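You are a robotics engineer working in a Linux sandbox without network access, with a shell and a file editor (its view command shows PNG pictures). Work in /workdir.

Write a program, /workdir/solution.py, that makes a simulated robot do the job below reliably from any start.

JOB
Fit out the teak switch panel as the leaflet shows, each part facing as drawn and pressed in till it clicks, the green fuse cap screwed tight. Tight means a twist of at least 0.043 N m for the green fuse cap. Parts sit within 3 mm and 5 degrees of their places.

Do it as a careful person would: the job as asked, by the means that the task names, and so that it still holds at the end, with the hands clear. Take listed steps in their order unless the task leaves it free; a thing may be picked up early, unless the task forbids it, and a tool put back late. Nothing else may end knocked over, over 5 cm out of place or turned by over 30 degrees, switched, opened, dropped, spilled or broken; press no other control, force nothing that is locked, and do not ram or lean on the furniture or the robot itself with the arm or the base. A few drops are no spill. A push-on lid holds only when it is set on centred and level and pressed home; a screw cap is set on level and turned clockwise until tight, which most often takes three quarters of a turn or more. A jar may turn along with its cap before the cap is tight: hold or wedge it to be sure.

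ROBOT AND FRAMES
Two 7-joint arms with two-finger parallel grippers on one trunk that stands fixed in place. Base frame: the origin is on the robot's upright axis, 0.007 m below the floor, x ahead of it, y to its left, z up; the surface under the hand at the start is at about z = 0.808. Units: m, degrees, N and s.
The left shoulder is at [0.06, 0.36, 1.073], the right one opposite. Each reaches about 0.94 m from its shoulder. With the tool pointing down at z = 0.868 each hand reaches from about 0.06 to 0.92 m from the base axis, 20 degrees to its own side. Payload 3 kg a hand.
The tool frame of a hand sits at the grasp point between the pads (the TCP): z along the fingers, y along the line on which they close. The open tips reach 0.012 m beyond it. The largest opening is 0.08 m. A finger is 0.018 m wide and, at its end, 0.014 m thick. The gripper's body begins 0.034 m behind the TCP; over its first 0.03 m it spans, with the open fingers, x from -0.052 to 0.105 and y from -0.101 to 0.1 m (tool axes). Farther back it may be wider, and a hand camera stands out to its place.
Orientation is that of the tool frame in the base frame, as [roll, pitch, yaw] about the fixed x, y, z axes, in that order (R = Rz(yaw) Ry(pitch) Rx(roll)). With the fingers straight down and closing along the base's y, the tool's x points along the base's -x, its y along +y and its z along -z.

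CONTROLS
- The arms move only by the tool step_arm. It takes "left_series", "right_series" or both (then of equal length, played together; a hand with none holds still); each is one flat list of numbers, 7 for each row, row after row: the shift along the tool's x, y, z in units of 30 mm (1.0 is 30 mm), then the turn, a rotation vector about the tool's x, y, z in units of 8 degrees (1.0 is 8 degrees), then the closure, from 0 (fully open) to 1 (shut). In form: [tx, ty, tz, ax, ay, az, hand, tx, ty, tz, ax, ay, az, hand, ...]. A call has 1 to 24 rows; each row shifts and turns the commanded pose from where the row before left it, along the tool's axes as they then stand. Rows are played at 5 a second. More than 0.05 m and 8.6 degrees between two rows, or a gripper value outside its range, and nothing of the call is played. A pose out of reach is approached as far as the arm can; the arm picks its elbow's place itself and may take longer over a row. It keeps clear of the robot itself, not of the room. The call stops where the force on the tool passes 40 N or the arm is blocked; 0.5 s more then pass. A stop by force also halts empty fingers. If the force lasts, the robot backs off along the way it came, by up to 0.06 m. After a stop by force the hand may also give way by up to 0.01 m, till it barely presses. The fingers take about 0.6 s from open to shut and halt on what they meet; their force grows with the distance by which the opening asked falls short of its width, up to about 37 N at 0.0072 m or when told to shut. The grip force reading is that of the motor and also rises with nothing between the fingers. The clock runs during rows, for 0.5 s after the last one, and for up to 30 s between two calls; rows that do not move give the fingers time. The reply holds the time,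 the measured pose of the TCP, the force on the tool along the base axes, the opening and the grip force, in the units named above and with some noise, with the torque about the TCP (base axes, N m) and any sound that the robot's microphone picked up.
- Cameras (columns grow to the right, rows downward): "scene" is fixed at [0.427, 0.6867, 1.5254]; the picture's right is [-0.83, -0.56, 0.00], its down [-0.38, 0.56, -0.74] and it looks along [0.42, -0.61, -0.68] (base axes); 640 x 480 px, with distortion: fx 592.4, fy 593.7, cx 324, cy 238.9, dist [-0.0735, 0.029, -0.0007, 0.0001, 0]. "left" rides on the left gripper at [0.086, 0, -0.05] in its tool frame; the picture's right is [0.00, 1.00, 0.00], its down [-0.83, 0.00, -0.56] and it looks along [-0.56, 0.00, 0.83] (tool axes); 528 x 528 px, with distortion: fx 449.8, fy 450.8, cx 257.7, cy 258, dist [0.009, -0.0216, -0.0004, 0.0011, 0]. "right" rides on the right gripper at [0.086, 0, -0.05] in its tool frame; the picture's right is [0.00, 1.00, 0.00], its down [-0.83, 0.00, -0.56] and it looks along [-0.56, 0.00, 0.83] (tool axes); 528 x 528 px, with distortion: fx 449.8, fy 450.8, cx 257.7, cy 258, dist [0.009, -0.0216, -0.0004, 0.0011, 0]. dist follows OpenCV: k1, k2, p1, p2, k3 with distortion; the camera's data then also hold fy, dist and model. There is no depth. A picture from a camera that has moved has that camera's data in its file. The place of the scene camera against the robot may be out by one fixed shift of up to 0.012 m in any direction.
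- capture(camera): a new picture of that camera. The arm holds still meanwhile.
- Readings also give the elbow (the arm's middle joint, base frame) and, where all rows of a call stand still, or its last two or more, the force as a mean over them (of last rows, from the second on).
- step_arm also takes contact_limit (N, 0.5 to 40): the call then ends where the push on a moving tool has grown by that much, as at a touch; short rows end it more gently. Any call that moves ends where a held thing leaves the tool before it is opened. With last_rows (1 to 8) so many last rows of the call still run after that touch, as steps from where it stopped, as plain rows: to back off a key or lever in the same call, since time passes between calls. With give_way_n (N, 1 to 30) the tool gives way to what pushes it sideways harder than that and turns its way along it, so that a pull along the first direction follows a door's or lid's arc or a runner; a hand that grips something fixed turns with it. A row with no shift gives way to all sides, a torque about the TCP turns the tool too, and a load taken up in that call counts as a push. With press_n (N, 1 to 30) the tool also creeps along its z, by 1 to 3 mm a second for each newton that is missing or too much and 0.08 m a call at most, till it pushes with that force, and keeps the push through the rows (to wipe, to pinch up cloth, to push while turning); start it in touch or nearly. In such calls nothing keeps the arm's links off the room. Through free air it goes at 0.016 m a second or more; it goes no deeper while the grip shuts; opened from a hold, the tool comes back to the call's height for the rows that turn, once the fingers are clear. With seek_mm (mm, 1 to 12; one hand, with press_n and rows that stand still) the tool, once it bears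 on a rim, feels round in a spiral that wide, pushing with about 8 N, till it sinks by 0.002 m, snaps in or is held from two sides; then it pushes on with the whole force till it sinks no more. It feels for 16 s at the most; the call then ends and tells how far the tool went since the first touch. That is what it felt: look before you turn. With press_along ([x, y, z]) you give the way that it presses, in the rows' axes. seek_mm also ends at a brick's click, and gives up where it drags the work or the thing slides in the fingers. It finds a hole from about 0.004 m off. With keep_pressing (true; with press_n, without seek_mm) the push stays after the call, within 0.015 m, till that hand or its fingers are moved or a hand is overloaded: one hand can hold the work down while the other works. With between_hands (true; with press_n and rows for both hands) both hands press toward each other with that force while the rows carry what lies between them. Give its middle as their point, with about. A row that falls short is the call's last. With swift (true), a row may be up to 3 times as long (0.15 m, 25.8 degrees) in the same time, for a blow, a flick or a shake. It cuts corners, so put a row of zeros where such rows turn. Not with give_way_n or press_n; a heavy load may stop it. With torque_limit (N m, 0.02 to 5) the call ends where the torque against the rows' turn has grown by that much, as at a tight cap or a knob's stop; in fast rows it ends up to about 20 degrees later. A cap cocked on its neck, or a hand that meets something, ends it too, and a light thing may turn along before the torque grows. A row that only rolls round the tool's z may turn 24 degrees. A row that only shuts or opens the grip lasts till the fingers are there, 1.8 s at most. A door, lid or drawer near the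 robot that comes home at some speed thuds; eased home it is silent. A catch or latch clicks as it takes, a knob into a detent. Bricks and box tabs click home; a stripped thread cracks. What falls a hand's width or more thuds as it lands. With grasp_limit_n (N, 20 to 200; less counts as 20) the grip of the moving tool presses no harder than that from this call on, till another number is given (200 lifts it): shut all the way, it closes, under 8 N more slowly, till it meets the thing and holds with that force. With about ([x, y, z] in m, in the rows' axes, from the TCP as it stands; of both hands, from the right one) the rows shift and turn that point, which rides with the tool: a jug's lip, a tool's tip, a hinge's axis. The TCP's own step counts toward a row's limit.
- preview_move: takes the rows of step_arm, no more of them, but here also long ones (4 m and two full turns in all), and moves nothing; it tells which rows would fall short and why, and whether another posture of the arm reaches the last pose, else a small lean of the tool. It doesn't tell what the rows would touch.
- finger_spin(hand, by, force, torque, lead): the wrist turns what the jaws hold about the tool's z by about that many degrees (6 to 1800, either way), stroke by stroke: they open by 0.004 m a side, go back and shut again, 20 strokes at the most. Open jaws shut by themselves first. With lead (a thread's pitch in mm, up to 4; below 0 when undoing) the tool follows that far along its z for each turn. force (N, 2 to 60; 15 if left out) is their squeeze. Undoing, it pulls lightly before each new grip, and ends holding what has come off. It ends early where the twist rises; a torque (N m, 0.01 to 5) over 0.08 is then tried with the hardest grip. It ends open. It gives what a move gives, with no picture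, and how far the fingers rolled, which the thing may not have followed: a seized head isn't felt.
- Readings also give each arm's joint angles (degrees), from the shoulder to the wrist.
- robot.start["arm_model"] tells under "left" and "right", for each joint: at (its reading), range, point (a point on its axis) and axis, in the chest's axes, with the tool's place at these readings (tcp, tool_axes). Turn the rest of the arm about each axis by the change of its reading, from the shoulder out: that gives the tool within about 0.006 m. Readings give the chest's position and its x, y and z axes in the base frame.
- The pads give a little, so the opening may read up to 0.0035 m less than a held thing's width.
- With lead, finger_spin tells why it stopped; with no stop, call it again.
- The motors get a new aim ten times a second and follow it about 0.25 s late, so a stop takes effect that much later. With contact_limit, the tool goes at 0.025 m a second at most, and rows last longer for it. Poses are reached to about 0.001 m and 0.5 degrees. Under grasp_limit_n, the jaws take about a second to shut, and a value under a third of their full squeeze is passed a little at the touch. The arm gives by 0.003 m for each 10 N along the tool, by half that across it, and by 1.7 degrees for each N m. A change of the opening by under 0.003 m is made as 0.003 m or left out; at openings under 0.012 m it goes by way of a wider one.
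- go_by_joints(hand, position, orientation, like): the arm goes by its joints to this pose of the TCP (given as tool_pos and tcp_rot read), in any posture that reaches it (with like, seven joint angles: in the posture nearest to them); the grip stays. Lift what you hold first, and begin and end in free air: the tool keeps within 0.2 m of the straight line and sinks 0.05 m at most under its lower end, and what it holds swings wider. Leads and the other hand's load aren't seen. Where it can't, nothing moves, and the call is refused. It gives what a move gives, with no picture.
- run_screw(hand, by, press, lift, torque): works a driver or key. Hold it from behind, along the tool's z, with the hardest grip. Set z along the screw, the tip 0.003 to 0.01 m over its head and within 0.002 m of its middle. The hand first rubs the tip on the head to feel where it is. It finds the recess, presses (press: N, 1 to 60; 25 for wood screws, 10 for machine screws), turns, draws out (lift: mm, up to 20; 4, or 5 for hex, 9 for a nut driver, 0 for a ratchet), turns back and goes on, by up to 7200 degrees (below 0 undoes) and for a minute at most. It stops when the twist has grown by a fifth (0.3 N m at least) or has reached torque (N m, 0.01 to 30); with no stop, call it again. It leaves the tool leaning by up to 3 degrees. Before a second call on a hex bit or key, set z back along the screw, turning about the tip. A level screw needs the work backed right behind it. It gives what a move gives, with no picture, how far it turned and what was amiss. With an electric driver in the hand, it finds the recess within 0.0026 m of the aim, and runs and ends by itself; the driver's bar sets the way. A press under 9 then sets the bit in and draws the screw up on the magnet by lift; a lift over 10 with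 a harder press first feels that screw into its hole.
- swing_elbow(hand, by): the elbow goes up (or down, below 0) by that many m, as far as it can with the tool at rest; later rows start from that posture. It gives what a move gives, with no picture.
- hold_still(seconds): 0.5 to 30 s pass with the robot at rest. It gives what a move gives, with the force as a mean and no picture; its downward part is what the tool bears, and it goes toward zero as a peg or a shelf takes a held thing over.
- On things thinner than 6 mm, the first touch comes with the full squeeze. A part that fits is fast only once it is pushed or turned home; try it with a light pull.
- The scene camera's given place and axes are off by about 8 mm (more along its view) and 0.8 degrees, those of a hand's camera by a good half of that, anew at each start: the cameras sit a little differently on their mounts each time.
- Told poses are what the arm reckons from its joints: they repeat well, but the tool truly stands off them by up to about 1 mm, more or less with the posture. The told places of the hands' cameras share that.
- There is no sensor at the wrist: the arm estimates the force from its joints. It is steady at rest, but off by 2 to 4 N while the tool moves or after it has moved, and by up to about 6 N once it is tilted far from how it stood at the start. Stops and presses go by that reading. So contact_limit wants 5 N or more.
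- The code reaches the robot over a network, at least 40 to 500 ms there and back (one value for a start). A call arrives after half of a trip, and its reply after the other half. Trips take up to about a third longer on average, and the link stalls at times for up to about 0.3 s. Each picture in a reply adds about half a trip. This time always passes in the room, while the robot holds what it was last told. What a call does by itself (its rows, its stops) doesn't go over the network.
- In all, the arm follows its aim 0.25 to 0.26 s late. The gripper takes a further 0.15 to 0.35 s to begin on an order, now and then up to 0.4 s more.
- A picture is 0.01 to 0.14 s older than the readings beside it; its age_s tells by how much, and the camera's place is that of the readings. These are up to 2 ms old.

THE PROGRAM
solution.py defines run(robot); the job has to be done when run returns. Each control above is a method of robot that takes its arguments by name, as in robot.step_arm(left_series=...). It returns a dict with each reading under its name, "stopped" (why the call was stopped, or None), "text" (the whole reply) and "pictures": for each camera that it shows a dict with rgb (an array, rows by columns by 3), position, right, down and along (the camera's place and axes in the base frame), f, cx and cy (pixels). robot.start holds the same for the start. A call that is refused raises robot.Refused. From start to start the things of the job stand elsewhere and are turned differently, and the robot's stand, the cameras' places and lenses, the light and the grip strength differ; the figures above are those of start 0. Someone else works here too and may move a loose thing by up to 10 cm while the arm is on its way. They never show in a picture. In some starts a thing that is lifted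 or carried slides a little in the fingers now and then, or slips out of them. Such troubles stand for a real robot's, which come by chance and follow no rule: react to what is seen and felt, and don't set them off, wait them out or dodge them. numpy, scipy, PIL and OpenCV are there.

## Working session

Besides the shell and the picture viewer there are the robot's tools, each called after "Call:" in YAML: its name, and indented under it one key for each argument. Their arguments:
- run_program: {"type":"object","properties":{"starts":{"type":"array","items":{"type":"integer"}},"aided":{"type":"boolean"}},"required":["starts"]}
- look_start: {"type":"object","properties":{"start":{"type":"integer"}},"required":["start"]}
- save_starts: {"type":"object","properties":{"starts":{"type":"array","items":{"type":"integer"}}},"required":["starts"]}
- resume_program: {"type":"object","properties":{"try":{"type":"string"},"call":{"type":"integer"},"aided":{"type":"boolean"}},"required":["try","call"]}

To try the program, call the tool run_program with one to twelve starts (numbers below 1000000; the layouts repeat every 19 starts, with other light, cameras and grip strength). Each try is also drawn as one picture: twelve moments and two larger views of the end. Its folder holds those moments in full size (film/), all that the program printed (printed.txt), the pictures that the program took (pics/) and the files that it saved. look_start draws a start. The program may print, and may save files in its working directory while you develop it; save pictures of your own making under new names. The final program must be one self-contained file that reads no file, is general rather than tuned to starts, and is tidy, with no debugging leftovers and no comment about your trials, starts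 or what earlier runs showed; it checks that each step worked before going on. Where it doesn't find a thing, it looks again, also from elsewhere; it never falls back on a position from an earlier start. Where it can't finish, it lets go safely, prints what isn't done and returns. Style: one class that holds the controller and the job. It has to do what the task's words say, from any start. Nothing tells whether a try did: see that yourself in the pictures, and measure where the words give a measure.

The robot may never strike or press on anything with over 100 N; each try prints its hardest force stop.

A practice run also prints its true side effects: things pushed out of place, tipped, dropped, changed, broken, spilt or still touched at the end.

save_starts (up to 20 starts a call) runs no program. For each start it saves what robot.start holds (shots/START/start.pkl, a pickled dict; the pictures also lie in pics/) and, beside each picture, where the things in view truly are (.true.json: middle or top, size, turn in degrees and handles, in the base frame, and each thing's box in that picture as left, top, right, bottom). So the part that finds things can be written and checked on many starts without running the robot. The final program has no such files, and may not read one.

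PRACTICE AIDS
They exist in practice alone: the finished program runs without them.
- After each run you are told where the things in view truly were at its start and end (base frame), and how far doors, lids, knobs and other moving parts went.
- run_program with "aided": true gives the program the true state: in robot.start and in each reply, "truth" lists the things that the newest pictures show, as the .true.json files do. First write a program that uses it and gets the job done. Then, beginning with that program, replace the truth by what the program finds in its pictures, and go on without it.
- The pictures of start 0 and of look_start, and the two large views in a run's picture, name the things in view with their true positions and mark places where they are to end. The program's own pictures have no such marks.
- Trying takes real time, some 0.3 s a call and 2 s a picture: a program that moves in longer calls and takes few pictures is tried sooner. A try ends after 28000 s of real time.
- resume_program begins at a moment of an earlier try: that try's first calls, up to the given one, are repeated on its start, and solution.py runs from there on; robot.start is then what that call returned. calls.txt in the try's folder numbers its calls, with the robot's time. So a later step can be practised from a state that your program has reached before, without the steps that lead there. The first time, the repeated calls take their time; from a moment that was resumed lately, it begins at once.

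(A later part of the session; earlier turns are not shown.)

```bash
cd /workdir && cat src/c_vision2.py src/d_arm.py
```

```text
def tones_of(rgb):
    """Lightness, redness and blueness."""
    return np.log(rgb + 4) @ np.float32([[1 / 3, 1, 0], [1 / 3, -1, -1], [1 / 3, 0, 1]])


def cream_of(rgb, cloth_pixels):
    """The tones of the cloth's cream across a picture, as they change with the light."""
    v, u = np.indices(rgb.shape[:2], np.float32) / len(rgb) * 2 - 1
    terms = np.dstack([30 + 0 * u, u, v, u * u, u * v, v * v])
    at = tuple(cloth_pixels[:, ::-1].round().astype(int).T)
    cloth, known = tones_of(rgb[at]), terms[at]
    low, high = np.percentile(cloth[:, 0], [70, 90], method="nearest")
    cream = np.median(cloth[(cloth[:, 0] >= low) & (cloth[:, 0] <= high)], axis=0)
    for slack in (2, 1.7, 1.4, 1.2, 1, 1):
        weighted = known.T * np.exp(-0.5 * (((cloth - cream) / [0.14, 0.02, 0.025] / slack) ** 2).sum(1))
        light = np.linalg.solve(weighted @ known + 2 * np.eye(6), weighted @ cloth)
        cream = known @ light + [0.04, 0, 0]
    return terms @ light.astype(np.float32), (known @ light).mean(0)


def evidence(tones, model, slack=1.0, shadowed=False):
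    """How well colours agree with a paint, from -1 to 1, if need be in the hand's shadow."""
    gap = (tones - model[..., :3]) / (slack * model[..., 3:])
    if shadowed:
        dark = HAND_SHADOW / (slack * model[..., 3:])
        gap -= dark * np.clip((gap * dark).sum(-1) / (dark * dark).sum(-1), 0, 1)[..., None]
    return 2 / (1 + ((gap * gap).sum(-1) / 7) ** 2) - 1


def shaded(paints, normals):
    """The colours of paints on faces that point along the normals."""
    return PAINT_TONES[paints] + (1 - normals[..., 2:].clip(0)) * SIDE_SHADE


def colour_match(form, pose, views, others=()):
    """The colour evidence for a shape at a pose, summed over its area in sight, and that area."""
    points, normals = apply(pose, form.dot), form.dot_normal @ pose[:3, :3].T
    models = shaded(form.dot_paint, normals)
    total = sight = 0.0
    for view in views:
        eye = view.pose[:3, 3]
        pixels, inside = project(view, points)
        slant = (unit(eye - points) * normals).sum(1)
        index = np.flatnonzero(inside & (slant > 0.15))
        index = index[~hidden(points[index], eye, [(form, pose), *view.fingers, *others])]
        if len(index):
            tones, area = sample(view.tones, pixels[index]), (form.dot_area * slant)[index]
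            shadows = np.outer([-0.1, 0, 0.12, 0.25], [1, 0, 0])[:, None]
            sums = evidence(tones + shadows, models[index], 1.0, view.close) @ area
            total += (sums - np.array([0.02, 0, 0.02, 0.06]) * area.sum()).max()
            sight += area.sum()
    return total, sight


def propose(kinds, views, grid, step, others):
    """Places on a grid where the colours suggest a part in one of the given kinds of rest."""
    @functools.cache
    def layer(level):
        points = grid + [0, 0, level * 4 * MM]
        sights = []
        for view in views:
            eye = view.pose[:3, 3]
            steepness = unit(eye - points)[..., 2] - 0.45
            pixels, inside = project(view, points)
            inside &= steepness > 0
            inside[inside] = ~hidden(points[inside], eye, [*view.fingers, *others])
            sights.append((inside, sample(view.tones, pixels)[inside], steepness[inside]))
        return sights

    @functools.cache
    def plan(paint, level):
        total, count = np.zeros((2, *grid.shape[:2]), np.float32)
        for inside, tones, weight in layer(level):
            total[inside] += weight * evidence(tones, PAINT_TONES[paint] + 0.1 * SIDE_SHADE, 1.25)
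            count[inside] += weight
        return total / (count + 0.05)

    for name, rest in kinds:
        form = SHAPES[name]
        dots = apply(rest, form.dot)
        on_top = (form.dot_normal @ rest[2, :3] > 0.6) & ~hidden(dots, [0, 0, 5], [(form, rest)])
        dots = dots[on_top]
        keys = np.c_[form.dot_paint[on_top], np.round(dots[:, 2] / (4 * MM))].astype(int)
        groups = {tuple(key): (keys == key).all(1) for key in np.unique(keys, axis=0)}
        span = 360 / TURNS_ALIKE[name] if abs(rest[2, 2]) > 0.999 else 360
        yaws = np.arange(0, span, min(15, np.degrees(2 * step / form.radius)))
        scores = np.array([sum(
            cv2.filter2D(plan(*key), -1, stamp(apply(turn("z", yaw), dots[group]), 1 / len(dots), step),
                         borderType=cv2.BORDER_CONSTANT) for key, group in groups.items()) for yaw in yaws])
        bar = np.maximum(0.3, 0.8 * maximum_filter(scores.max(0), 9))
        peaks = scores >= np.maximum(bar, maximum_filter(scores, 5, mode="wrap"))
        for k, i, j in np.argwhere(peaks):
            yield name, shift(*grid[i, j]) @ turn("z", yaws[k] + heading(grid[1, 0] - grid[0, 0])) @ rest


def overlap(part, other):
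    """Whether two parts would take up the same room."""
    if distance(part.pose, other.pose) > part.form.radius + other.form.radius + 0.03:
        return False
    for a, b in ((part, other), (other, part)):
        inner = a.form.dot - 2.5 * MM * a.form.dot_normal
        points = apply(inverse(b.pose) @ a.pose, inner)
        if sum((depth(hull, points) < 0).sum() for hull in b.form.hulls) > 3:
            return True
    return False


def examine(name, pose, views, others, freedom=(5, 5, 1, 2.5, 2.5, 10), reaches=(4, 2, 1.2), axes=None):
    """Fits a part near a pose and rates how well its edges and colours agree with the pictures."""
    form = SHAPES[name]
    views = [view for view in views if project(view, apply(pose, form.edge[::5]))[1].any()]
    part = fit(form, pose, views, freedom, others, axes, reaches)
    part.name, part.form = name, form
    colour, part.sight = colour_match(form, part.pose, views, others)
    part.colour = colour / (part.sight + 50)
    part.merit = colour + 1.5 * (part.support - 0.45) * part.sight
    return part


def rating(part):
    return part.colour + 2 * part.support


def convincing(part):
    return part.support > 0.3 and rating(part) > 1.1 and part.sight > 100


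def lookalikes(name, pose):
    """The parts and poses that a part at a pose can be taken for, itself among them."""
    if name in NARROW + WIDE:
        family, step = (NARROW, 180) if name in NARROW else (WIDE, 90)
        return [(other, pose @ turn("z", a)) for other in family for a in range(0, 360 // TURNS_ALIKE[other], step)]
    if name == "fuse cap" and abs(pose[2, 2]) < 0.8:
        head = shift(*apply(pose, [0, 0, 8 * MM]))
        return [(name, head @ turn("z", a) @ inverse(head) @ pose) for a in range(0, 360, 30)]
    return [(name, pose)]


def readings(part, views, others, freedom=(2, 2, 1, 2, 2, 8)):
    """For each name that a part may have, the pose that agrees best with the pictures."""
    options = [examine(name, pose, views, others, freedom, (2, 1.2))
               for name, pose in lookalikes(part.name, part.pose)]
    return {option.name: option for option in sorted(options, key=lambda option: option.merit)}


def backdrop(view, things):
    """Coarse maps of a picture: how far away the known things are, and where they look as they should."""
    points = np.vstack([apply(pose, form.dot) for form, pose in things])
    models = np.vstack([shaded(form.dot_paint, form.dot_normal @ pose[:3, :3].T) for form, pose in things])
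    pixels, inside = project(view, points)
    ranges = np.linalg.norm(points - view.pose[:3, 3], axis=1)
    order = np.flatnonzero(inside)[np.argsort(-ranges[inside])]
    maps = np.full((*np.array(view.rgb.shape[:2]) // PATCH + 1, 2), [np.inf, 0])
    if len(order):
        usual = evidence(sample(view.tones, pixels[order]), models[order], 1.3) > 0
        maps[tuple(pixels[order].astype(int).T[::-1] // PATCH)] = np.c_[ranges[order], usual]
    return maps


def novelty(points, normals, models, views, backdrops):
    """The colour evidence for points that the known things do not account for, and its weight."""
    total = weight = 0
    for view, maps in zip(views, backdrops):
        pixels, inside = project(view, points)
        patch = (pixels * inside[..., None]).astype(int) // PATCH
        behind, usual = np.moveaxis(maps[patch[..., 1], patch[..., 0]], -1, 0)
        sight = view.pose[:3, 3] - points
        ranges = np.linalg.norm(sight, axis=-1)
        slant = (sight * normals).sum(-1).clip(0) / ranges * (inside & (ranges < behind + 3 * MM))
        tones = sample(view.tones, pixels)
        agreement = np.max([evidence(tones, model, 1.2) for model in models], axis=0)
        total, weight = total + slant * np.minimum(agreement, 1 - usual), weight + slant
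    return total, weight


def hunt(name, surface, views, others, chance):
    """Poses in which a part may lie askew anywhere on a surface, by a random search on its colours."""
    form = SHAPES[name]
    backdrops = [backdrop(view, others) for view in views]
    paints = [PAINT_TONES[paint] + shade * SIDE_SHADE for paint, count in Counter(form.dot_paint).items()
              if count > len(form.dot) / 5 for shade in (0.1, 0.7)]
    total, weight = novelty(surface + [0, 0, 8 * MM], UP, paints, views, backdrops)
    promise = cv2.blur(total / (weight + 1), (3, 3))
    some = chance.choice(len(form.dot), 100, replace=False)
    for _ in range(3):
        spot = surface.reshape(-1, 3)[promise.argmax()] + [0, 0, 10 * MM]
        promise[np.linalg.norm(surface - spot, axis=-1) < 0.04] = -1
        seeing = sorted(range(len(views)), key=lambda k: -unit(spot - views[k].pose[:3, 3]) @ views[k].pose[:3, 2])[:6]

        def score(poses):
            normals = form.dot_normal[some] @ poses[:, :3, :3].transpose(0, 2, 1)
            return novelty(apply_each(poses, form.dot[some]), normals, [shaded(form.dot_paint[some], normals)],
                           [views[k] for k in seeing], [backdrops[k] for k in seeing])[0].sum(1)

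        poses = np.tile(shift(*spot), (8000, 1, 1))
        tumble = 0.15 if name == "cover frame" else 1
        poses[:, :3, :3] = Rotation.from_quat(chance.normal(0, [tumble, tumble, 1, 1], (len(poses), 4))).as_matrix()
        poses[:, :3, 3] -= np.einsum("nij,nj->ni", poses[:, :3, :3], chance.choice(form.dot, len(poses)))
        for keep, size in zip(np.geomspace(200, 10, 24).astype(int), np.geomspace(7 * MM, MM, 24)):
            poses = poses[np.argsort(-score(poses))[:keep]]
            steps = chance.normal(0, size, (16, 6)) * chance.integers(2, size=(16, 6)) / np.repeat([1, form.radius], 3)
            trials = poses[:, None] @ np.array([np.eye(4), *map(nudge, steps)])
            poses = trials[range(keep), score(trials.reshape(-1, 4, 4)).reshape(keep, -1).argmax(1)]
        yield from poses


# The arms and hands.

DOWN = np.diag([-1.0, 1.0, -1.0, 1.0])
UP = np.array([0, 0, 1])
OPEN = 0.08
REACH = 0.95
TWIST = 0.065
ATTEMPTS = 8
PLAY = 9 * MM
# How the closing fingers may turn a part and push it aside, and what that costs: not at all, on the level, or tipping it.
NUDGES = ([(np.eye(4), 0, 0)],
          [(turn("z", twist), aside * MM, abs(twist) / 4 + abs(aside) / 2)
           for twist in (0, -15, 15, -30, 30) for aside in (0, -6, 6, -12, 12)],
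          [(lean(tip, toward) @ turn("z", twist), 0, (tip + abs(twist)) / 4)
           for tip in (15, 35) for toward in range(0, 360, 60) for twist in (-25, 0, 25)])
PAD_MIDDLE, PAD_HALF = np.array([0, 2.5]) * MM, np.array([6.5, 7]) * MM
UPPER_ARM, FOREARM, FOREARM_CRANK, WRIST_OFFSET, TOOL_LENGTH = 0.3266, 0.3928, 0.2116, 0.088, 0.207
FINGER = shape(prism("black", rectangle(19, 15.5, 0, 7.6), -8, 12.3),
               prism("white", rectangle(21, 22, 0, 16), -40, -8), step=10)


def lattice(xs, ys, zs):
    return np.array(list(itertools.product(xs, ys, zs))) * MM


FINGER_POINTS = np.vstack([lattice((-7, 0, 7), (0, 5, 10), [12]),
                           lattice((-9, 0, 9), (0, 7, 14), (9, 0)),
                           lattice((-10, 0, 10), (0, 9, 18), [-10]),
                           lattice((-10.5, 0, 10.5), (0, 13, 26), (-22, -33))])
BODY_POINTS = np.vstack([lattice((-19, 0, 19), np.linspace(-101, 101, 13), [-34]),
                         lattice((-26, 26), np.linspace(-103, 103, 11), [-60]),
                         lattice((-32, 32), np.linspace(-104, 104, 11), (-85, -105)),
                         lattice((-18, 18), (-95, -70, 70, 95), [-130]),
                         lattice([96], (-14, 0, 14), [-44]),
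                         lattice((77, 108), (-14, 0, 14), [-59]),
                         lattice((45, 62), [0], [-70]),
                         lattice((-52.5, -38), (-17, 0, 17), (-45, -63, -81)),
                         *(lifted(circle(96), z)[::2] for z in (-115, -150, -185, -220))])
BALL_POINTS = 0.055 * unit(lattice((-1, 0, 1), (-1, 0, 1), (-1.5, -0.3)))
MARGINS = np.array([1.2, 3, 7, 14]) * MM
BARRED, HIT = 20, 500
NEARNESS_COSTS = {"fingers": (HIT, 0.6, 0.2, 0), "body": (HIT, HIT, 2, 0.5), "wrist": (HIT, HIT, BARRED, 2),
                  "load": (HIT, BARRED, 5, 1)}


def posture(arm, poses):
    """How the arm stands, elbow up, at each tool pose, and how near to its limits that is."""
    z = poses[:, :3, 2]
    flange = poses[:, :3, 3] - TOOL_LENGTH * z
    back = arm.shoulder - flange + [0, 0, 0.05]
    for _ in range(7):
        side = across(back, z)
        wrist = flange + WRIST_OFFSET * side
        length = np.linalg.norm(arm.shoulder - wrist, axis=1, keepdims=True)
        line = (arm.shoulder - wrist) / length
        cosine = (FOREARM ** 2 + length ** 2 - UPPER_ARM ** 2) / (2 * FOREARM * length)
        rise = np.arccos(np.clip(cosine, -1, 1)) + FOREARM_CRANK
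        back = np.cos(rise) * line + np.sin(rise) * across(np.array([0, 0, 1]), line)
    spare = UPPER_ARM + FOREARM - length[:, 0]
    bend = between(-back, z)
    roll = between(across(z, back), across(line, back))
    spin = (arm.side * heading(np.einsum("nk,nkj->jn", side, poses[:, :3, :2])) + 225) % 360 - 180
    leeway = np.array([(spare - 0.005) / 0.025, (bend - 12) / 20, (150 - roll) / 50, (158 - abs(spin)) / 30])
    return Record(leeway=leeway, spin=spin, wrist=wrist, back=back, hinge=np.cross(side, z))


def lean(degrees, toward):
    """The turn that swings a downward tool's tip toward a compass direction."""
    return turn("z", toward) @ turn("y", -degrees) @ turn("z", -toward)


def lean_and_yaw(pose):
    z = pose[:3, 2]
    swing = lean(between(z, np.array([0, 0, -1])), heading(z))
    return rotvec(swing[:3, :3]), heading(-(swing.T @ pose)[:, 0])


def straight(start, goal, stride=0.04, sweep=7.5):
    """Evenly spaced poses after start, up to goal."""
    count = int(max(distance(start, goal) / stride, angle(start, goal) / sweep)) + 1
    spin = rotvec(start[:3, :3].T @ goal[:3, :3])
    way = goal[:3, 3] - start[:3, 3]
    return [shift(*way * t) @ start @ nudge(np.r_[0, 0, 0, spin * t])
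            for t in np.arange(1, count + 1) / count]


def through(stops):
    """Closely spaced poses along stops that are given as position, lean and yaw, with a pause at each."""
    places = [stops[0]]
    for start, goal in zip(stops, stops[1:]):
        way = goal - start
        turned = np.hypot(np.degrees(np.linalg.norm(way[3:6])), way[6])
        count = int(max(np.linalg.norm(way[:3]) / 0.025, turned / 7)) + 1
        places += [*np.linspace(start, goal, 2 * count + 1), goal]
    return np.array([nudge(place[:6]) @ turn("z", place[6]) @ DOWN for place in places])


def rows(poses, opening):
    """The series for step_arm that leads from the first pose through the others."""
    steps = [inverse(start) @ goal for start, goal in zip(poses, poses[1:])]
    return np.ravel([[*step[:3, 3] / 0.03, *np.degrees(rotvec(step[:3, :3])) / 8, 1 - opening / OPEN]
                     for step in steps]).tolist()


# The opening and the height at which fingertips press a part that is not pressed at its highest point.
PRESS_SPOTS = {"regulator": (14, 11), "bell push": (20, 11), "cover frame": (50, 9.8)}

# Where the left hand's camera is aimed on the table, and the tool's yaw and lean; the right hand mirrors it.
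OUTLOOKS = (np.array([(0.07, 0.29, -170, 32), (0.07, 0.27, -70, 12), (-0.07, 0.05, -30, -5),
                      (0.15, 0.3, 0, 0), (0.05, 0.33, 60, 5), (-0.04, 0.3, 0, -15)]),
            np.array([(-0.1, 0.22, 70, 0), (-0.1, 0.03, -90, 0), (-0.07, 0.08, -170, 50),
                      (0.06, 0.02, -80, 8), (0.06, 0.07, 0, 12), (0.17, 0.25, 50, 20)]))


def grips(name):
    """Where a part can be pinched: the axis of closing, the size and middle of that box, and a cost."""
    if name == "cover frame":
        return [("x", (60, 16, 9.8), (0, y, 4.9), abs(y) / 50) for y in range(-90, 91, 15)]
    if name == "socket guard":
        return [("x", (11.2, 21.2, 13), (0, 0, 8.7), 0), ("y", (11.2, 21.2, 13), (0, 0, 8.7), 0.3),
                ("y", (22, 32, 2), (0, 0, 1), 3)]
    if name == "knob":
        return [("x", (26, 0, 15.5), (0, 0, 8), 0)]
    if name == "fuse cap":
        return [("x", (18, 0, 15.5), (0, 0, 8), 0), ("z", (4, 4, 23.4), (0, 0, 4.1), 4)]
    width, top = 45 if name in WIDE else 22, min(SHAPES[name].high[2] / MM, 14)
    return [("x", (45, width, 11), (0, 0, 5.5), 0), ("y", (45, width, 11), (0, 0, 5.5), 0.3),
            ("x", (38, width - 4, 22), (0, 0, -11), 1), ("z", (38, width - 4, 22 + top), (0, 0, top / 2 - 11), 3)]


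@functools.cache
def grasps(name):
    """Tool poses in a part's frame, with the width of each and a cost that grows as the pads touch less."""
    closing = {"x": turn("z", 90) @ DOWN, "y": DOWN, "z": turn("x", 90)}
    shifts, bites = np.arange(-7, 8, 3.5), (4.5, 7, 9, 11.5, 14, 17.5, 22)
    if name == "fuse cap":
        shifts, bites = np.arange(-9, 10, 1.5), np.arange(4.5, 16, 1.25)
    found = []
    for axis, size, middle, cost in grips(name):
        width = size["xyz".index(axis)] * MM
        box = lattice(*(m + s * np.linspace(-0.47, 0.47, 1 if a == axis else 21)
                        for a, m, s in zip("xyz", middle, size)))
        fingers = finger_points(np.array([width + 3 * MM]))[0]
        flips = (0, 180) if TURNS_ALIKE[name] == 1 or axis == "z" else (0,)
        pitches = range(0, 360 // TURNS_ALIKE[name], 10) if axis == "z" else (*range(0, 360, 10), -55, -35, 35, 55)
        options = []
        for pitch, flip, x, bite in itertools.product(pitches, flips, shifts, bites):
            centred = shift(*np.array(middle) * MM) @ closing[axis] @ turn("y", pitch) @ turn("z", flip)
            nearest = apply(inverse(centred), box)[:, 2].min()
            grasp = centred @ shift(x * MM, 0, nearest + (bite - 12) * MM)
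            touch = apply(inverse(grasp), box)[:, ::2] - PAD_MIDDLE
            touch = touch[(abs(touch) < PAD_HALF).all(1)]
            if len(touch) and all(depth(hull, apply(grasp, fingers)).min() > 0.5 * MM for hull in SHAPES[name].hulls):
                options.append((grasp, np.linalg.norm(touch.std(0)), np.linalg.norm(touch.mean(0)) + abs(x) * MM / 3))
        broadest = max(breadth for _, breadth, _ in options)
        found += [(grasp, width, cost + 1.5 * (broadest / breadth - 1) + 80 * off)
                  for grasp, breadth, off in options if breadth > 0.36 * broadest]
    return [np.array(column) for column in zip(*found)]


def opening_for(tools, corners):
    """How far the fingers have to open to pass a part's corners."""
    closing = tools[..., :3, 1]
    sideways = closing @ corners.T - (closing * tools[..., :3, 3]).sum(-1, keepdims=True)
    return 2 * abs(sideways).max(-1) + PLAY


def finger_points(openings):
    one = FINGER_POINTS + openings[:, None, None] * [0, 0.5, 0]
    return np.concatenate([one, one * [1, -1, 1]], 1)


# Reliefs: maps of how high things stand, in the table's frame, one for each of the margins.

CELL, CORNER, CELLS = 1.5 * MM, np.array([-0.3, -0.54]), (440, 720)


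@functools.cache
def relief_cells():
    return (np.moveaxis(np.indices(CELLS), 0, -1) + 0.5) * CELL + CORNER


def raise_relief(relief, form, pose):
    corners = apply(pose, form.corners)[:, :2] - CORNER
    low, high = (np.clip(c / CELL, 0, CELLS).astype(int) for c in (corners.min(0) - 0.025, corners.max(0) + 0.025))
    window = np.s_[low[0]:high[0], low[1]:high[1]]
    cells = relief_cells()[window]
    for hull in form.hulls:
        planes = hull @ inverse(pose)
        up = np.where(abs(planes[:, 2]) < 1e-6, 1e-6, planes[:, 2])
        outside = cells @ planes[:, :2].T + planes[:, 3]
        for layer, margin in zip(relief, MARGINS):
            heights = (margin - outside) / up
            top, bottom = heights[..., up > 0].min(-1), heights[..., up < 0].max(-1)
            layer[window] = np.maximum(layer[window], np.where(top > bottom, top, -1))


def inland(points):
    """How far points lie inside the table's edge."""
    return (TABLE_HALF - abs(points[..., :2] - TABLE_MIDDLE)).min(-1)


@functools.cache
def room_relief():
    """The table with the leaflet, the wall behind it and the cabinet on its right."""
    cells = relief_cells()
    relief = np.full((len(MARGINS), *CELLS), -0.05, np.float32)
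    for layer, margin in zip(relief, MARGINS):
        layer[inland(cells) > -margin] = margin
        layer[cells[..., 1] < margin - 0.44] = margin + 0.095
        layer[cells[..., 0] > 0.278 - margin] = 1
        layer[(cells[..., 0] > 0.23) & (abs(cells[..., 1]) < 0.21 + margin)] = 0.3
    raise_relief(relief, LEAFLET, LEAFLET_PLACE)
    return relief


def nearness(relief, points, costs):
    """For each set of points, the cost of the smallest margin that it fails to keep."""
    i, j = (np.clip((points[..., k] - CORNER[k]) / CELL, 0, CELLS[k] - 1).astype(np.int32) for k in (0, 1))
    total, close = np.zeros(len(points)), np.arange(len(points))
    for layer, cost in zip(relief[::-1], costs[::-1]):
        close = close[(layer[i[close], j[close]] > points[close, :, 2]).any(1)]
        total[close] = cost
    return total
```

```bash
cd /workdir && cat src/e_control.py src/f_looking.py
```

```text
class PanelFitter:
    """The robot's controller, what it has seen of the table, and the steps of the job.

    A step that does not work out raises RuntimeError.
    """

    def __init__(self, robot):
        self.robot, self.reply = robot, robot.start
        self.arms = [self.new_arm("right", -1), self.new_arm("left", 1)]
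        self.seats = list(seats())
        self.panel = self.table = self.leaflet = self.relief = None
        self.loose, self.fitted = [], []
        self.sounds, self.balks = "", 0
        self.chance = np.random.default_rng(0)

    def new_arm(self, name, side):
        chest = rigid(np.transpose(self.reply["chest axes"]), self.reply["chest position"])
        arm = Record(name=name, side=side, shoulder=apply(chest, [0.06, 0.36 * side, 0]),
                     home=chest @ shift(0.56, 0.6 * side, 0.02) @ turn("z", 25 * side) @ DOWN,
                     opening=OPEN, held=None, creams=[(5.1, 0.07, -0.17)], mishaps=[])
        arm.aim = self.tool(arm)
        arm.mount = arm.told_mount = inverse(arm.aim) @ camera_pose(self.reply["pictures"][name])
        return arm

    # Moving.

    def tool(self, arm):
        facing = Rotation.from_euler("xyz", self.reply[arm.name + "_tcp_rot"], degrees=True)
        return rigid(facing.as_matrix(), self.reply[arm.name + "_tool_pos"])

    def call(self, control, **arguments):
        """Calls the robot, and keeps its latest readings and what it heard."""
        reply = getattr(self.robot, control)(**arguments)
        self.sounds += " ".join(line for line in reply["text"].splitlines() if line.startswith("heard"))
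        if control not in ("capture", "preview_move"):
            self.reply = reply
        return reply

    def ask(self, control, arm, **arguments):
        """Runs one of the robot's own routines, unless it refuses."""
        try:
            self.call(control, hand=arm.name, **arguments)
        except self.robot.Refused:
            return False
        arm.aim = self.tool(arm)
        return True

    def play(self, arm, poses, **options):
        """Takes the tool through poses, and tells whether it got there without a stop."""
        for first in range(0, len(poses), 24):
            batch = [arm.aim, *poses[first:first + 24]]
            self.call("step_arm", **{arm.name + "_series": rows(batch, arm.opening)}, **options)
            arm.aim = self.tool(arm) if self.reply["stopped"] else batch[-1]
            if arm.held and "left the tool" in str(self.reply["stopped"]):
                raise RuntimeError(f"the {arm.held.name} has left the fingers")
            if self.reply["stopped"]:
                return False
        return True

    def follow(self, arm, poses):
        """A move through free air."""
        goal = poses[-1]
        for _ in range(3):
            if not self.play(arm, [*poses, goal]):
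                raise RuntimeError(f"the {arm.name} arm was stopped: {self.reply['stopped']}")
            if distance(self.tool(arm), goal) < 1.5 * MM and angle(self.tool(arm), goal) < 1.2:
                return
            arm.aim = self.tool(arm)
            poses = straight(arm.aim, goal)
        raise RuntimeError(f"the {arm.name} arm falls short of its aim")

    def steer(self, arm, goal, within=0.2 * MM):
        """Brings the tool to a pose near by as exactly as the joints' friction allows."""
        self.follow(arm, straight(arm.aim, goal, 8 * MM) + [goal] * 2)
        for gain in (0, 0.6, 0.6, 0, 0.6):
            error = departure(goal, self.tool(arm), goal) * UNITS
            if np.linalg.norm(error * [1, 1, 1, 0.04, 0.04, 0.04]) < within:
                return
            self.play(arm, [goal @ nudge(gain * error) @ inverse(goal) @ arm.aim] * 3)

    def lift(self, arm, height):
        self.play(arm, straight(arm.aim, shift(z=height) @ arm.aim, 0.01))

    def lower(self, arm, goal, stride):
        """Goes toward a pose till something is touched, and tells how far over it that ended."""
        if not self.play(arm, straight(arm.aim, goal, stride) + [goal], contact_limit=8):
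            self.play(arm, [arm.aim])
        return self.tool(arm)[2, 3] - goal[2, 3]

    def set_grip(self, arm, opening):
        arm.opening = min(opening, OPEN)
        self.play(arm, [arm.aim] * 3)

    def try_travel(self, arm, goal):
        """Goes to a pose with the elbow up, if need be from a fresh posture; tells whether there was a way."""
        for other in self.arms:
            if other is not arm and distance(other.aim, other.home) > 0.02:
                self.go_home(other)
        poses = self.route(arm, goal)
        open_way = self.reaches(arm, poses)
        if not open_way and not arm.held:
            self.go_home(arm)
            poses = self.route(arm, goal)
            open_way = self.reaches(arm, poses)
        if not open_way:
            arm.mishaps.append(goal)
            return False
        self.follow(arm, poses)
        if abs(self.reply[arm.name + "_joint angles"][2]) > 30:
            self.ask("swing_elbow", arm, by=0.2)
        return True

    def travel(self, arm, goal):
        if not self.try_travel(arm, goal):
            raise RuntimeError(f"the {arm.name} arm finds no way")

    def go_home(self, arm):
        """Takes an arm aside, and straightens its posture if it has wound itself up."""
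        if not self.route(arm, arm.home):
            self.lift(arm, 0.08)
        self.play(arm, self.route(arm, arm.home) or straight(arm.aim, arm.home))
        joints, fresh = self.reply[arm.name + "_joint angles"], [25 * arm.side, 2, 0, 114, 0, 64, 0]
        if abs(np.subtract(joints, fresh)).max() > 45 and self.tool(arm)[2, 3] > arm.home[2, 3] - 0.08:
            facing = Rotation.from_matrix(arm.home[:3, :3]).as_euler("xyz", degrees=True)
            self.ask("go_by_joints", arm, position=arm.home[:3, 3].tolist(), orientation=facing.tolist(), like=fresh)
        if distance(self.tool(arm), arm.aim) > 0.01 or angle(self.tool(arm), arm.aim) > 4:
            arm.aim = self.tool(arm)

    def reaches(self, arm, poses):
        stride = max(2, len(poses) // 23 + 1)
        series = rows([arm.aim, *poses[::-stride][::-1]], arm.opening)
        return bool(poses) and "fall short" not in self.call("preview_move", **{arm.name + "_series": series})["text"]

    def route(self, arm, goal):
        """The way to a pose that keeps best clear of the room and of the arm's limits, if there is one."""
        start, end = (np.r_[pose[:3, 3], *lean_and_yaw(pose)] for pose in (arm.aim, goal))
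        yaw = start[6] + (end[6] - start[6] + 180) % 360 - 180
        load = None if arm.held is None else apply(inverse(arm.held.grasp), arm.held.form.edge[::4])
        opening = arm.opening if arm.held is None else arm.held.width
        best = Record(cost=np.inf)
        for detours in self.detours(arm, start, end):
            for end[6], stops in itertools.product((yaw, yaw - np.copysign(360, yaw - start[6])), detours):
                poses = through([start, *(np.r_[s[:6], start[6] + s[6] * (end[6] - start[6])] for s in stops), end])
                if abs(np.diff(posture(arm, poses).spin)).max() > 90:
                    continue
                costs = self.effort(arm, poses, np.full(len(poses), opening), load, moving=True)
                granted = np.full(len(poses), min(max(costs[0], costs[-1]), 3))
                for k in (0, -1):
                    granted[abs(poses - poses[k])[:, :2].max((1, 2)) < 1e-4] = max(costs[k], granted.min())
                costs = 0.05 + (costs - granted).clip(0)
                if arm.held:
                    over = apply(inverse(self.table), poses[:, :3, 3])
                    costs += over[:, 2] * (1 + 40 * (0.1 - inland(over)).clip(0))
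                if costs.sum() < best.cost:
                    best = Record(cost=costs.sum(), poses=poses[2::2])
            if best.cost < 10:
                break
        return list(best.poses) if best.cost < HIT - BARRED else []

    def detours(self, arm, start, end):
        """Stops to go by, plain ways first. Their yaw is given as a share of the whole turn."""
        def stop(near, z, inward, upright, share):
            place = near[:2] + inward * (np.array([0.58, 0.5 * (near[1] + 0.2 * arm.side)]) - near[:2])
            return np.r_[place, max(z, near[2]), near[3:6] * (1 - upright), share]

        heights = self.table[2, 3] + np.array([0.07, 0.085, 0.1, 0.125, 0.17, 0.23]) if self.panel else [0]
        yield [[]] + [[stop(start, z, 0, 0, 0), stop(end, z, 0, 0, 1)] for z in heights]
        yield [[stop(start, z, 0, 0, 0), stop(start, z, *leaving, share), stop(end, z, *coming, 1 - share),
                stop(end, z, 0, 0, 1)]
               for z in heights[-4:] for share in (0, 0.3)
               for leaving, coming in itertools.product(((0, 1), (0.5, 0), (0.8, 1)), repeat=2)]

    def effort(self, arm, poses, openings, load=None, moving=False):
        """What tool poses cost in nearness to the arm's limits and to things; BARRED or more rules one out."""
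        stance = posture(arm, poses)
        costs = ((1 - stance.leeway).clip(0) ** 2).sum(0) + 200 * (-stance.leeway).clip(0).sum(0)
        if self.panel is None:
            return costs
        back = inverse(self.table)
        poses = back @ poses
        centres = [stance.wrist + 0.05 * stance.hinge, stance.wrist - 0.05 * stance.hinge, stance.wrist]
        centres = apply(back, np.stack(centres, 1))[:, :, None]
        groups = [(lambda k: apply_each(poses[k], finger_points(openings[k])), "load" if moving else "fingers"),
                  (lambda k: apply_each(poses[k], BODY_POINTS), "wrist" if moving else "body"),
                  (lambda k: (centres[k] + BALL_POINTS).reshape(len(k), 3 * len(BALL_POINTS), 3), "wrist")]
        if load is not None:
            groups.append((lambda k: apply_each(poses[k], load), "load"))
        for points, kind in groups:
            live = np.flatnonzero(moving | (costs < BARRED))
            costs[live] += nearness(self.relief, points(live), NEARNESS_COSTS[kind])
        return np.where(moving | (costs < BARRED), costs, np.inf)

    def qualms(self, arm, poses):
        """A cost for tool poses that are like those at which something has gone wrong."""
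        return sum(2.5 * (np.linalg.norm((poses - mishap) * [2.3, 2.3, 2.3, 6], axis=(1, 2)) < 1)
                   for mishap in arm.mishaps)

    def map_out(self, *left_out):
        """Draws the relief of all things but those left out."""
        self.relief = room_relief().copy()
        for thing in [self.panel, *self.loose, *self.fitted]:
            if not any(thing is other for other in left_out):
                raise_relief(self.relief, thing.form, inverse(self.table) @ thing.pose)

    # Looking.

    def things(self, *left_out):
        """Shapes and poses of what may stand in a camera's way."""
        standing = [self.panel, self.leaflet, *self.loose, *self.fitted]
        return [(thing.form, thing.pose) for thing in standing if not any(thing is t for t in left_out)]

    def look(self, arm):
        picture = self.call("capture", camera=arm.name)["pictures"][arm.name]
        tool = camera_pose(picture) @ inverse(arm.told_mount)
        jaw = shift(y=self.reply[arm.name + "_opening"] / 2)
        view = Record(tool=tool, pose=tool @ arm.mount, fx=picture["f"], fy=picture.get("fy", picture["f"]),
                      cx=picture["cx"], cy=picture["cy"], dist=picture.get("dist", [0] * 5), tones=None,
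                      rgb=cv2.GaussianBlur(picture["rgb"].astype(np.float32), (0, 0), 0.7),
                      fingers=[(FINGER, tool @ turn("z", a) @ jaw) for a in (0, 180)])
        if self.panel:
            self.balance(arm, view)
        return view

    def balance(self, arm, view):
        """Sets a picture's colours against the cloth, or from close by against how it has looked so far."""
        cream = np.median(arm.creams, axis=0)
        view.close = view.tool[2, 3] < self.panel.pose[2, 3] + 0.11
        cloth = ground_grid(self.table, (-0.135, 0.26), (-0.385, 0.385), 4 * MM).reshape(-1, 3)
        pixels, inside = project(view, cloth)
        inside[inside] = ~hidden(cloth[inside], view.pose[:3, 3], self.things() + view.fingers)
        if inside.sum() > 1200 and not view.close:
            cream, mean = cream_of(view.rgb, pixels[inside])
            arm.creams.append(mean)
        view.tones = tones_of(view.rgb) - np.float32(cream)
        view.tones[(view.rgb.max(-1) > 248) & (view.rgb.min(-1) > 200), 1:] = PAINTS["white"][1:3]

    def look_at(self, arm, point, facing, reach):
        """Takes a picture of a point, with the tool facing as asked or as near to that as is safe."""
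        changes = list(itertools.product((0, 12, 24), range(0, 360, 45), range(-60, 61, 20), (1, 1.2, 1.5)))
        poses = []
        for tilt, toward, yaw, farther in changes:
            turned = lean(tilt, toward) @ turn("z", yaw) @ facing
            poses.append(shift(*point - apply(turned @ arm.mount, [0, 0, reach * farther])) @ turned)
        return self.look_from(arm, np.array(poses), abs(np.array(changes)) @ [0.08, 0, 0.04, 4])

    def look_from(self, arm, poses, fees):
        """Takes a picture from the best of some tool poses that the arm gets to."""
        arm.opening = OPEN
        for _ in range(3):
            costs = self.effort(arm, poses, np.full(len(poses), OPEN), moving=True) + self.qualms(arm, poses)
            if self.try_travel(arm, poses[np.argmin(costs + fees)]):
                return self.look(arm)
        raise RuntimeError(f"the {arm.name} arm does not get to where it has to look")

    def set_room(self, pose):
        """Takes the pose in which the panel is first found, and with it that of the table and the leaflet."""
        self.panel = Record(name="panel", form=PANEL, pose=pose)
        self.table = pose @ shift(z=-PANEL_HEIGHT)
        self.leaflet = Record(form=LEAFLET, pose=self.table @ LEAFLET_PLACE)
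        self.map_out()

    def move_panel(self, pose):
        """Follows the panel and what is fitted to it, where it has slid over the table."""
        gone = inverse(self.panel.pose) @ pose
        motion = self.panel.pose @ shift(*gone[:2, 3]) @ turn("z", heading(gone[:, 0])) @ inverse(self.panel.pose)
        if np.linalg.norm(apply(gone, PANEL.corners) - PANEL.corners, axis=1).max() > 1.5 * MM:
            for thing in [self.panel, *self.fitted]:
                thing.pose = motion @ thing.pose

    def find_panel(self):
        for arm, (x, y) in itertools.product(self.arms, ((0.56, 0.03), (0.5, 0.25), (0.45, -0.05))):
            self.travel(arm, shift(x, y * arm.side, arm.shoulder[2] + 0.03) @ DOWN)
            found = spot_panel(self.look(arm), np.arange(0.79, 0.92, 0.012), range(-30, 31, 3))
            if found.support > 0.55:
                self.set_room(shift(*found.pose[:3, 3]) @ turn("z", heading(found.pose[:, 0])))
                return
        raise RuntimeError("the panel is not in sight")

    def calibrate(self, arm):
        """Measures how the hand's camera truly sits, from pictures of the panel from five sides."""
        pose, sightings = self.panel.pose, []
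        toward = heading(pose[:3, 3] - arm.shoulder)
        for yaw, tilt in ((0, 20), (70, 8), (0, 0), (-70, 8), (-150, 30)):
            facing = lean(tilt, toward) @ turn("z", toward + arm.side * yaw) @ DOWN
            view = self.look_at(arm, apply(pose, [-0.015, 0, 0]), facing, 0.255)
            view.tones = None
            found = max(spot_panel(view, pose[2, 3] + np.arange(-3, 4) * 6 * MM, heading(pose[:, 0]) + np.r_[-1.5, 0, 1.5]),
                        fit(PANEL, pose, [view], (15, 15, 15, 1.5, 1.5, 4), axes=pose, reaches=(4, 2, 1.2)),
                        key=lambda result: result.support)
            if found.support > 0.6:
                doubt = np.linalg.inv(found.sharpness) + np.diag([0.3, 0.3, 0.3, 0.08, 0.08, 0.08]) ** 2
                weight = np.linalg.inv(np.linalg.cholesky(doubt))
                sightings.append((view.tool, inverse(view.pose) @ found.pose, weight))
                arm.mount, pose = adjust_mount(arm.mount, arm.told_mount, pose, sightings)
        if len(sightings) < 3:
            raise RuntimeError(f"the {arm.name} camera does not make out the panel")
        return pose

    def survey(self):
        """Finds the panel and the loose parts anew, and looks from elsewhere while any is amiss."""
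        views, ahead = [], heading(self.table[:, 0])
        for outlooks in OUTLOOKS:
            self.map_out()
            for arm in sorted(self.arms, key=lambda arm: -distance(arm.aim, arm.home)):
                for x, y, yaw, tilt in outlooks + self.chance.normal(0, [0.005, 0.005, 4, 1], (len(outlooks), 4)):
                    facing = lean(tilt, ahead) @ turn("z", ahead + arm.side * yaw) @ DOWN
                    views.append(self.look_at(arm, apply(self.table, [x, y * arm.side, 0]), facing, 0.325))
            self.follow_panel(views)
            self.gather(views)
            if not self.amiss():
                break
        self.map_out()

    def follow_panel(self, views):
        plain = [Record(**vars(view) | {"tones": None}) for view in views]
        pose = self.panel.pose

        def fit_at(guess):
            riders = [(part.form, guess @ inverse(pose) @ part.pose) for part in self.fitted]
            return fit(PANEL, guess, plain, (8, 8, 1, 0.2, 0.2, 4), riders, reaches=(6, 3, 1.5))

        seen = fit_at(pose)
        for view in plain:
            if seen.support < 0.45:
                guess = spot_panel(view, [pose[2, 3]], heading(pose[:, 0]) + np.arange(-30, 31, 3)).pose
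                seen = max(seen, fit_at(guess), key=lambda found: found.support)
        if seen.support > 0.35:
            self.move_panel(seen.pose)

    def wanted(self):
        return [seat.name for seat in self.seats[len(self.fitted):]] + ["block"]

    def amiss(self):
        """The names of the parts that have not been made out clearly."""
        return Counter(self.wanted()[:-1]) - Counter(part.name for part in self.loose if rating(part) > 1.45)

    def gather(self, views):
        """Makes out the loose parts: where they were, at rest on the table, in the open seat, or askew."""
        known, self.loose = self.loose, []
        others, seat = self.things(), self.seats[len(self.fitted)]
        kinds = [(name, rest) for name in set(self.wanted()) for rest in rests(name)]
        guesses = [(part.name, part.pose) for part in known]
        guesses += [(seat.name, self.panel.pose @ seat.place @ shift(z=z)) for z in np.arange(MM, seat.entry, 3 * MM)]
        guesses += propose(kinds, views, ground_grid(self.table, (-0.17, 0.3), (-0.42, 0.42), 3 * MM), 3 * MM, others)
        found = [examine(name, pose, views, others) for name, pose in guesses]
        self.name_parts(found, known, views)
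        for name in self.amiss():
            self.loose = [part for part in self.loose if rating(part) > 1.45]
            self.map_out()
            surface = np.dstack([relief_cells(), self.relief[0] - MARGINS[0]])[::2, ::2]
            surface[inland(surface) < 0, 2] = 10
            others = self.things()
            found += [examine(name, pose, views, others, ASKEW, (4, 3, 2, 1.2))
                      for pose in hunt(name, apply(self.table, surface), views, others, self.chance)]
            self.name_parts(found, known, views)

    def name_parts(self, found, known, views):
        """Takes the best finds as the loose parts, and shares the wanted names out among them."""
        self.loose = []
        for part in sorted(filter(convincing, found), key=lambda part: -part.merit):
            on_table = inland(apply(inverse(self.table) @ part.pose, part.form.middle)) > 0
            if on_table and not any(overlap(part, other) for other in self.loose + self.fitted):
                self.loose.append(part)
        wanted = self.wanted()
        options = [readings(part, views, self.things(part)) for part in self.loose]
        worth = np.zeros((len(options), len(wanted)))
        for (i, named), (j, name) in itertools.product(enumerate(options), enumerate(wanted)):
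            if name in named:
                stayed = any(old.name == name and distance(old.pose, named[name].pose) < 5 * MM for old in known)
                worth[i, j] = max(named[name].merit / (named[name].sight + 300) + 0.05 * stayed, 0)
        self.loose = []
        for i, j in zip(*linear_sum_assignment(worth, maximize=True)):
            if worth[i, j] > 0.5 * worth[i].max():
                part = options[i][wanted[j]]
                part.odds = {name: min(rating(other) - rating(part), 0) for name, other in options[i].items()}
                self.loose.append(part)

    def check_neighbours(self, view, part):
        """Makes sure that the things around a part still lie as they did, and refreshes their poses."""
        for other in self.loose:
            if other is not part and distance(other.pose, part.pose) < 0.15:
                others = self.things(other) + [(part.form, part.pose)]
                seen = examine(other.name, other.pose, [view], others, (2, 2, 0.5, 1, 1, 2), (3, 1.5))
                if seen.sight > 250 and rating(seen) < 0.4:
                    raise RuntimeError(f"the {other.name} is no longer where it was")
                if seen.sight > 400 and rating(seen) > 1.7:
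                    other.pose = seen.pose

    def recognise(self, view, part):
        """Corrects a part's name and facing where a close picture plainly shows otherwise."""
        others = self.things(part)
        believed = examine(part.name, part.pose, [view], others, (1, 1, 1, 1, 1, 2), (2, 1.2))
        best = max(readings(part, [view], others, (1, 1, 1, 1, 1, 2)).values(),
                   key=lambda option: rating(option) + part.odds[option.name] * (option.name != part.name))
        if rating(best) + part.odds[best.name] < rating(believed) + 0.2 or best.name not in self.wanted():
            return True
        kin = [other for other in self.loose if other.name == best.name != part.name]
        if kin:
            mistaken = max(kin, key=lambda other: other.odds[part.name])
            mistaken.name, mistaken.form = part.name, part.form
        part.name, part.form, part.pose = best.name, best.form, best.pose
        return False

    def review(self, view, part):
        """Refreshes a part's pose from a close picture."""
        self.check_neighbours(view, part)
        seen = examine(part.name, part.pose, [view], self.things(part), (3, 3, 0.7, 1, 1, 4))
        part.pose = seen.pose
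        if not self.recognise(view, part):
            seen = examine(part.name, part.pose, [view], self.things(part))
        if rating(seen) < 1.3:
            raise RuntimeError(f"the {part.name} is no longer where it was")

    def check_hold(self, arm, view):
        """Measures how the part sits in the fingers, and tells whether that is about as it was thought to."""
        part = arm.held
        if self.reply[arm.name + "_opening"] < part.width - 6 * MM:
            raise RuntimeError(f"the {part.name} has left the fingers")
        expected = view.tool @ inverse(part.grasp)
        steady = seen = examine(part.name, expected, [view], (), (1, 0.4, 0.15, 0.2, 0.15, 0.3), (1.5, 0.7),
                                view.tool @ turn("y", -55))
        best = rating(steady) + 0.1
        for shifts, pitches in (((-3, 0, 3), (-8, 0, 8)), ((-12, -6, 0, 6, 12), range(-45, 46, 15))):
            for x, z, pitch in itertools.product(shifts, shifts, pitches):
                pose = view.tool @ shift(x * MM, 0, z * MM) @ turn("y", pitch) @ inverse(part.grasp)
                freedom = (3, 0.7, 3, 1, 4 if pitch or x and z else 0.2, 1)
                trial = examine(part.name, pose, [view], (), freedom, (3, 1.5, 0.7), view.tool)
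                merit = rating(trial) - 0.08 * np.linalg.norm(departure(trial.pose, expected, view.tool)) ** 0.5
                if merit > best and trial.sight > steady.sight / 3:
                    best, seen = merit, trial
            if rating(seen) > 1.8:
                break
        if rating(seen) < 1:
            raise RuntimeError(f"the {part.name} is not made out in the fingers")
        part.pose, part.support = seen.pose, seen.support
        self.recognise(view, part)
        part.grasp = inverse(part.pose) @ view.tool
        return distance(part.pose, expected) < 2.5 * MM and angle(part.pose, expected) < 3

    def sight(self, view, host, *carried):
        """The pose of the panel, the block or a fitted part, as the arm that took a close picture reckons it."""
        others = self.things(host) + [(part.form, part.pose) for part in carried]
        plain = [Record(**vars(view) | {"tones": None})]
        pose, fitted = host.pose, any(host is part for part in self.fitted)
        if fitted:
            pose = self.sight(view, self.panel, *carried) @ inverse(self.panel.pose) @ host.pose
        seen = fit(host.form, pose, plain, (1.5, 1.5, 1, 0.15, 0.15, 0.4), others, reaches=(2, 1, 0.6))
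        if seen.support < 0.5 and not fitted:
            seen = max((fit(host.form, shift(x * MM, y * MM) @ pose, plain, (5, 5, 1, 0.15, 0.15, 3), others,
                            reaches=(4, 2, 1, 0.6)) for x in (-6, 0, 6) for y in (-6, 0, 6)),
                       key=lambda found: found.support)
            if seen.support < 0.5:
                raise RuntimeError(f"the {host.name} is no longer where it was")
        if host is self.panel:
            self.move_panel(seen.pose)
        return seen.pose

    def check_seated(self, view, part, place, entry):
        """Measures how a part stands over its place."""
        others = self.things(part)
        seen = max((examine(part.name, shift(z=z) @ place, [view], others, (1, 1, 2, 2, 2, 2), (2, 1, 0.7))
                    for z in np.arange(MM, entry, 2 * MM)), key=rating)
        part.pose = seen.pose
        if rating(seen) < 1.1 or angle(seen.pose, place) > 8 or not self.recognise(view, part):
            raise RuntimeError(f"the {part.name} does not stand in its seat")
        return seen
```

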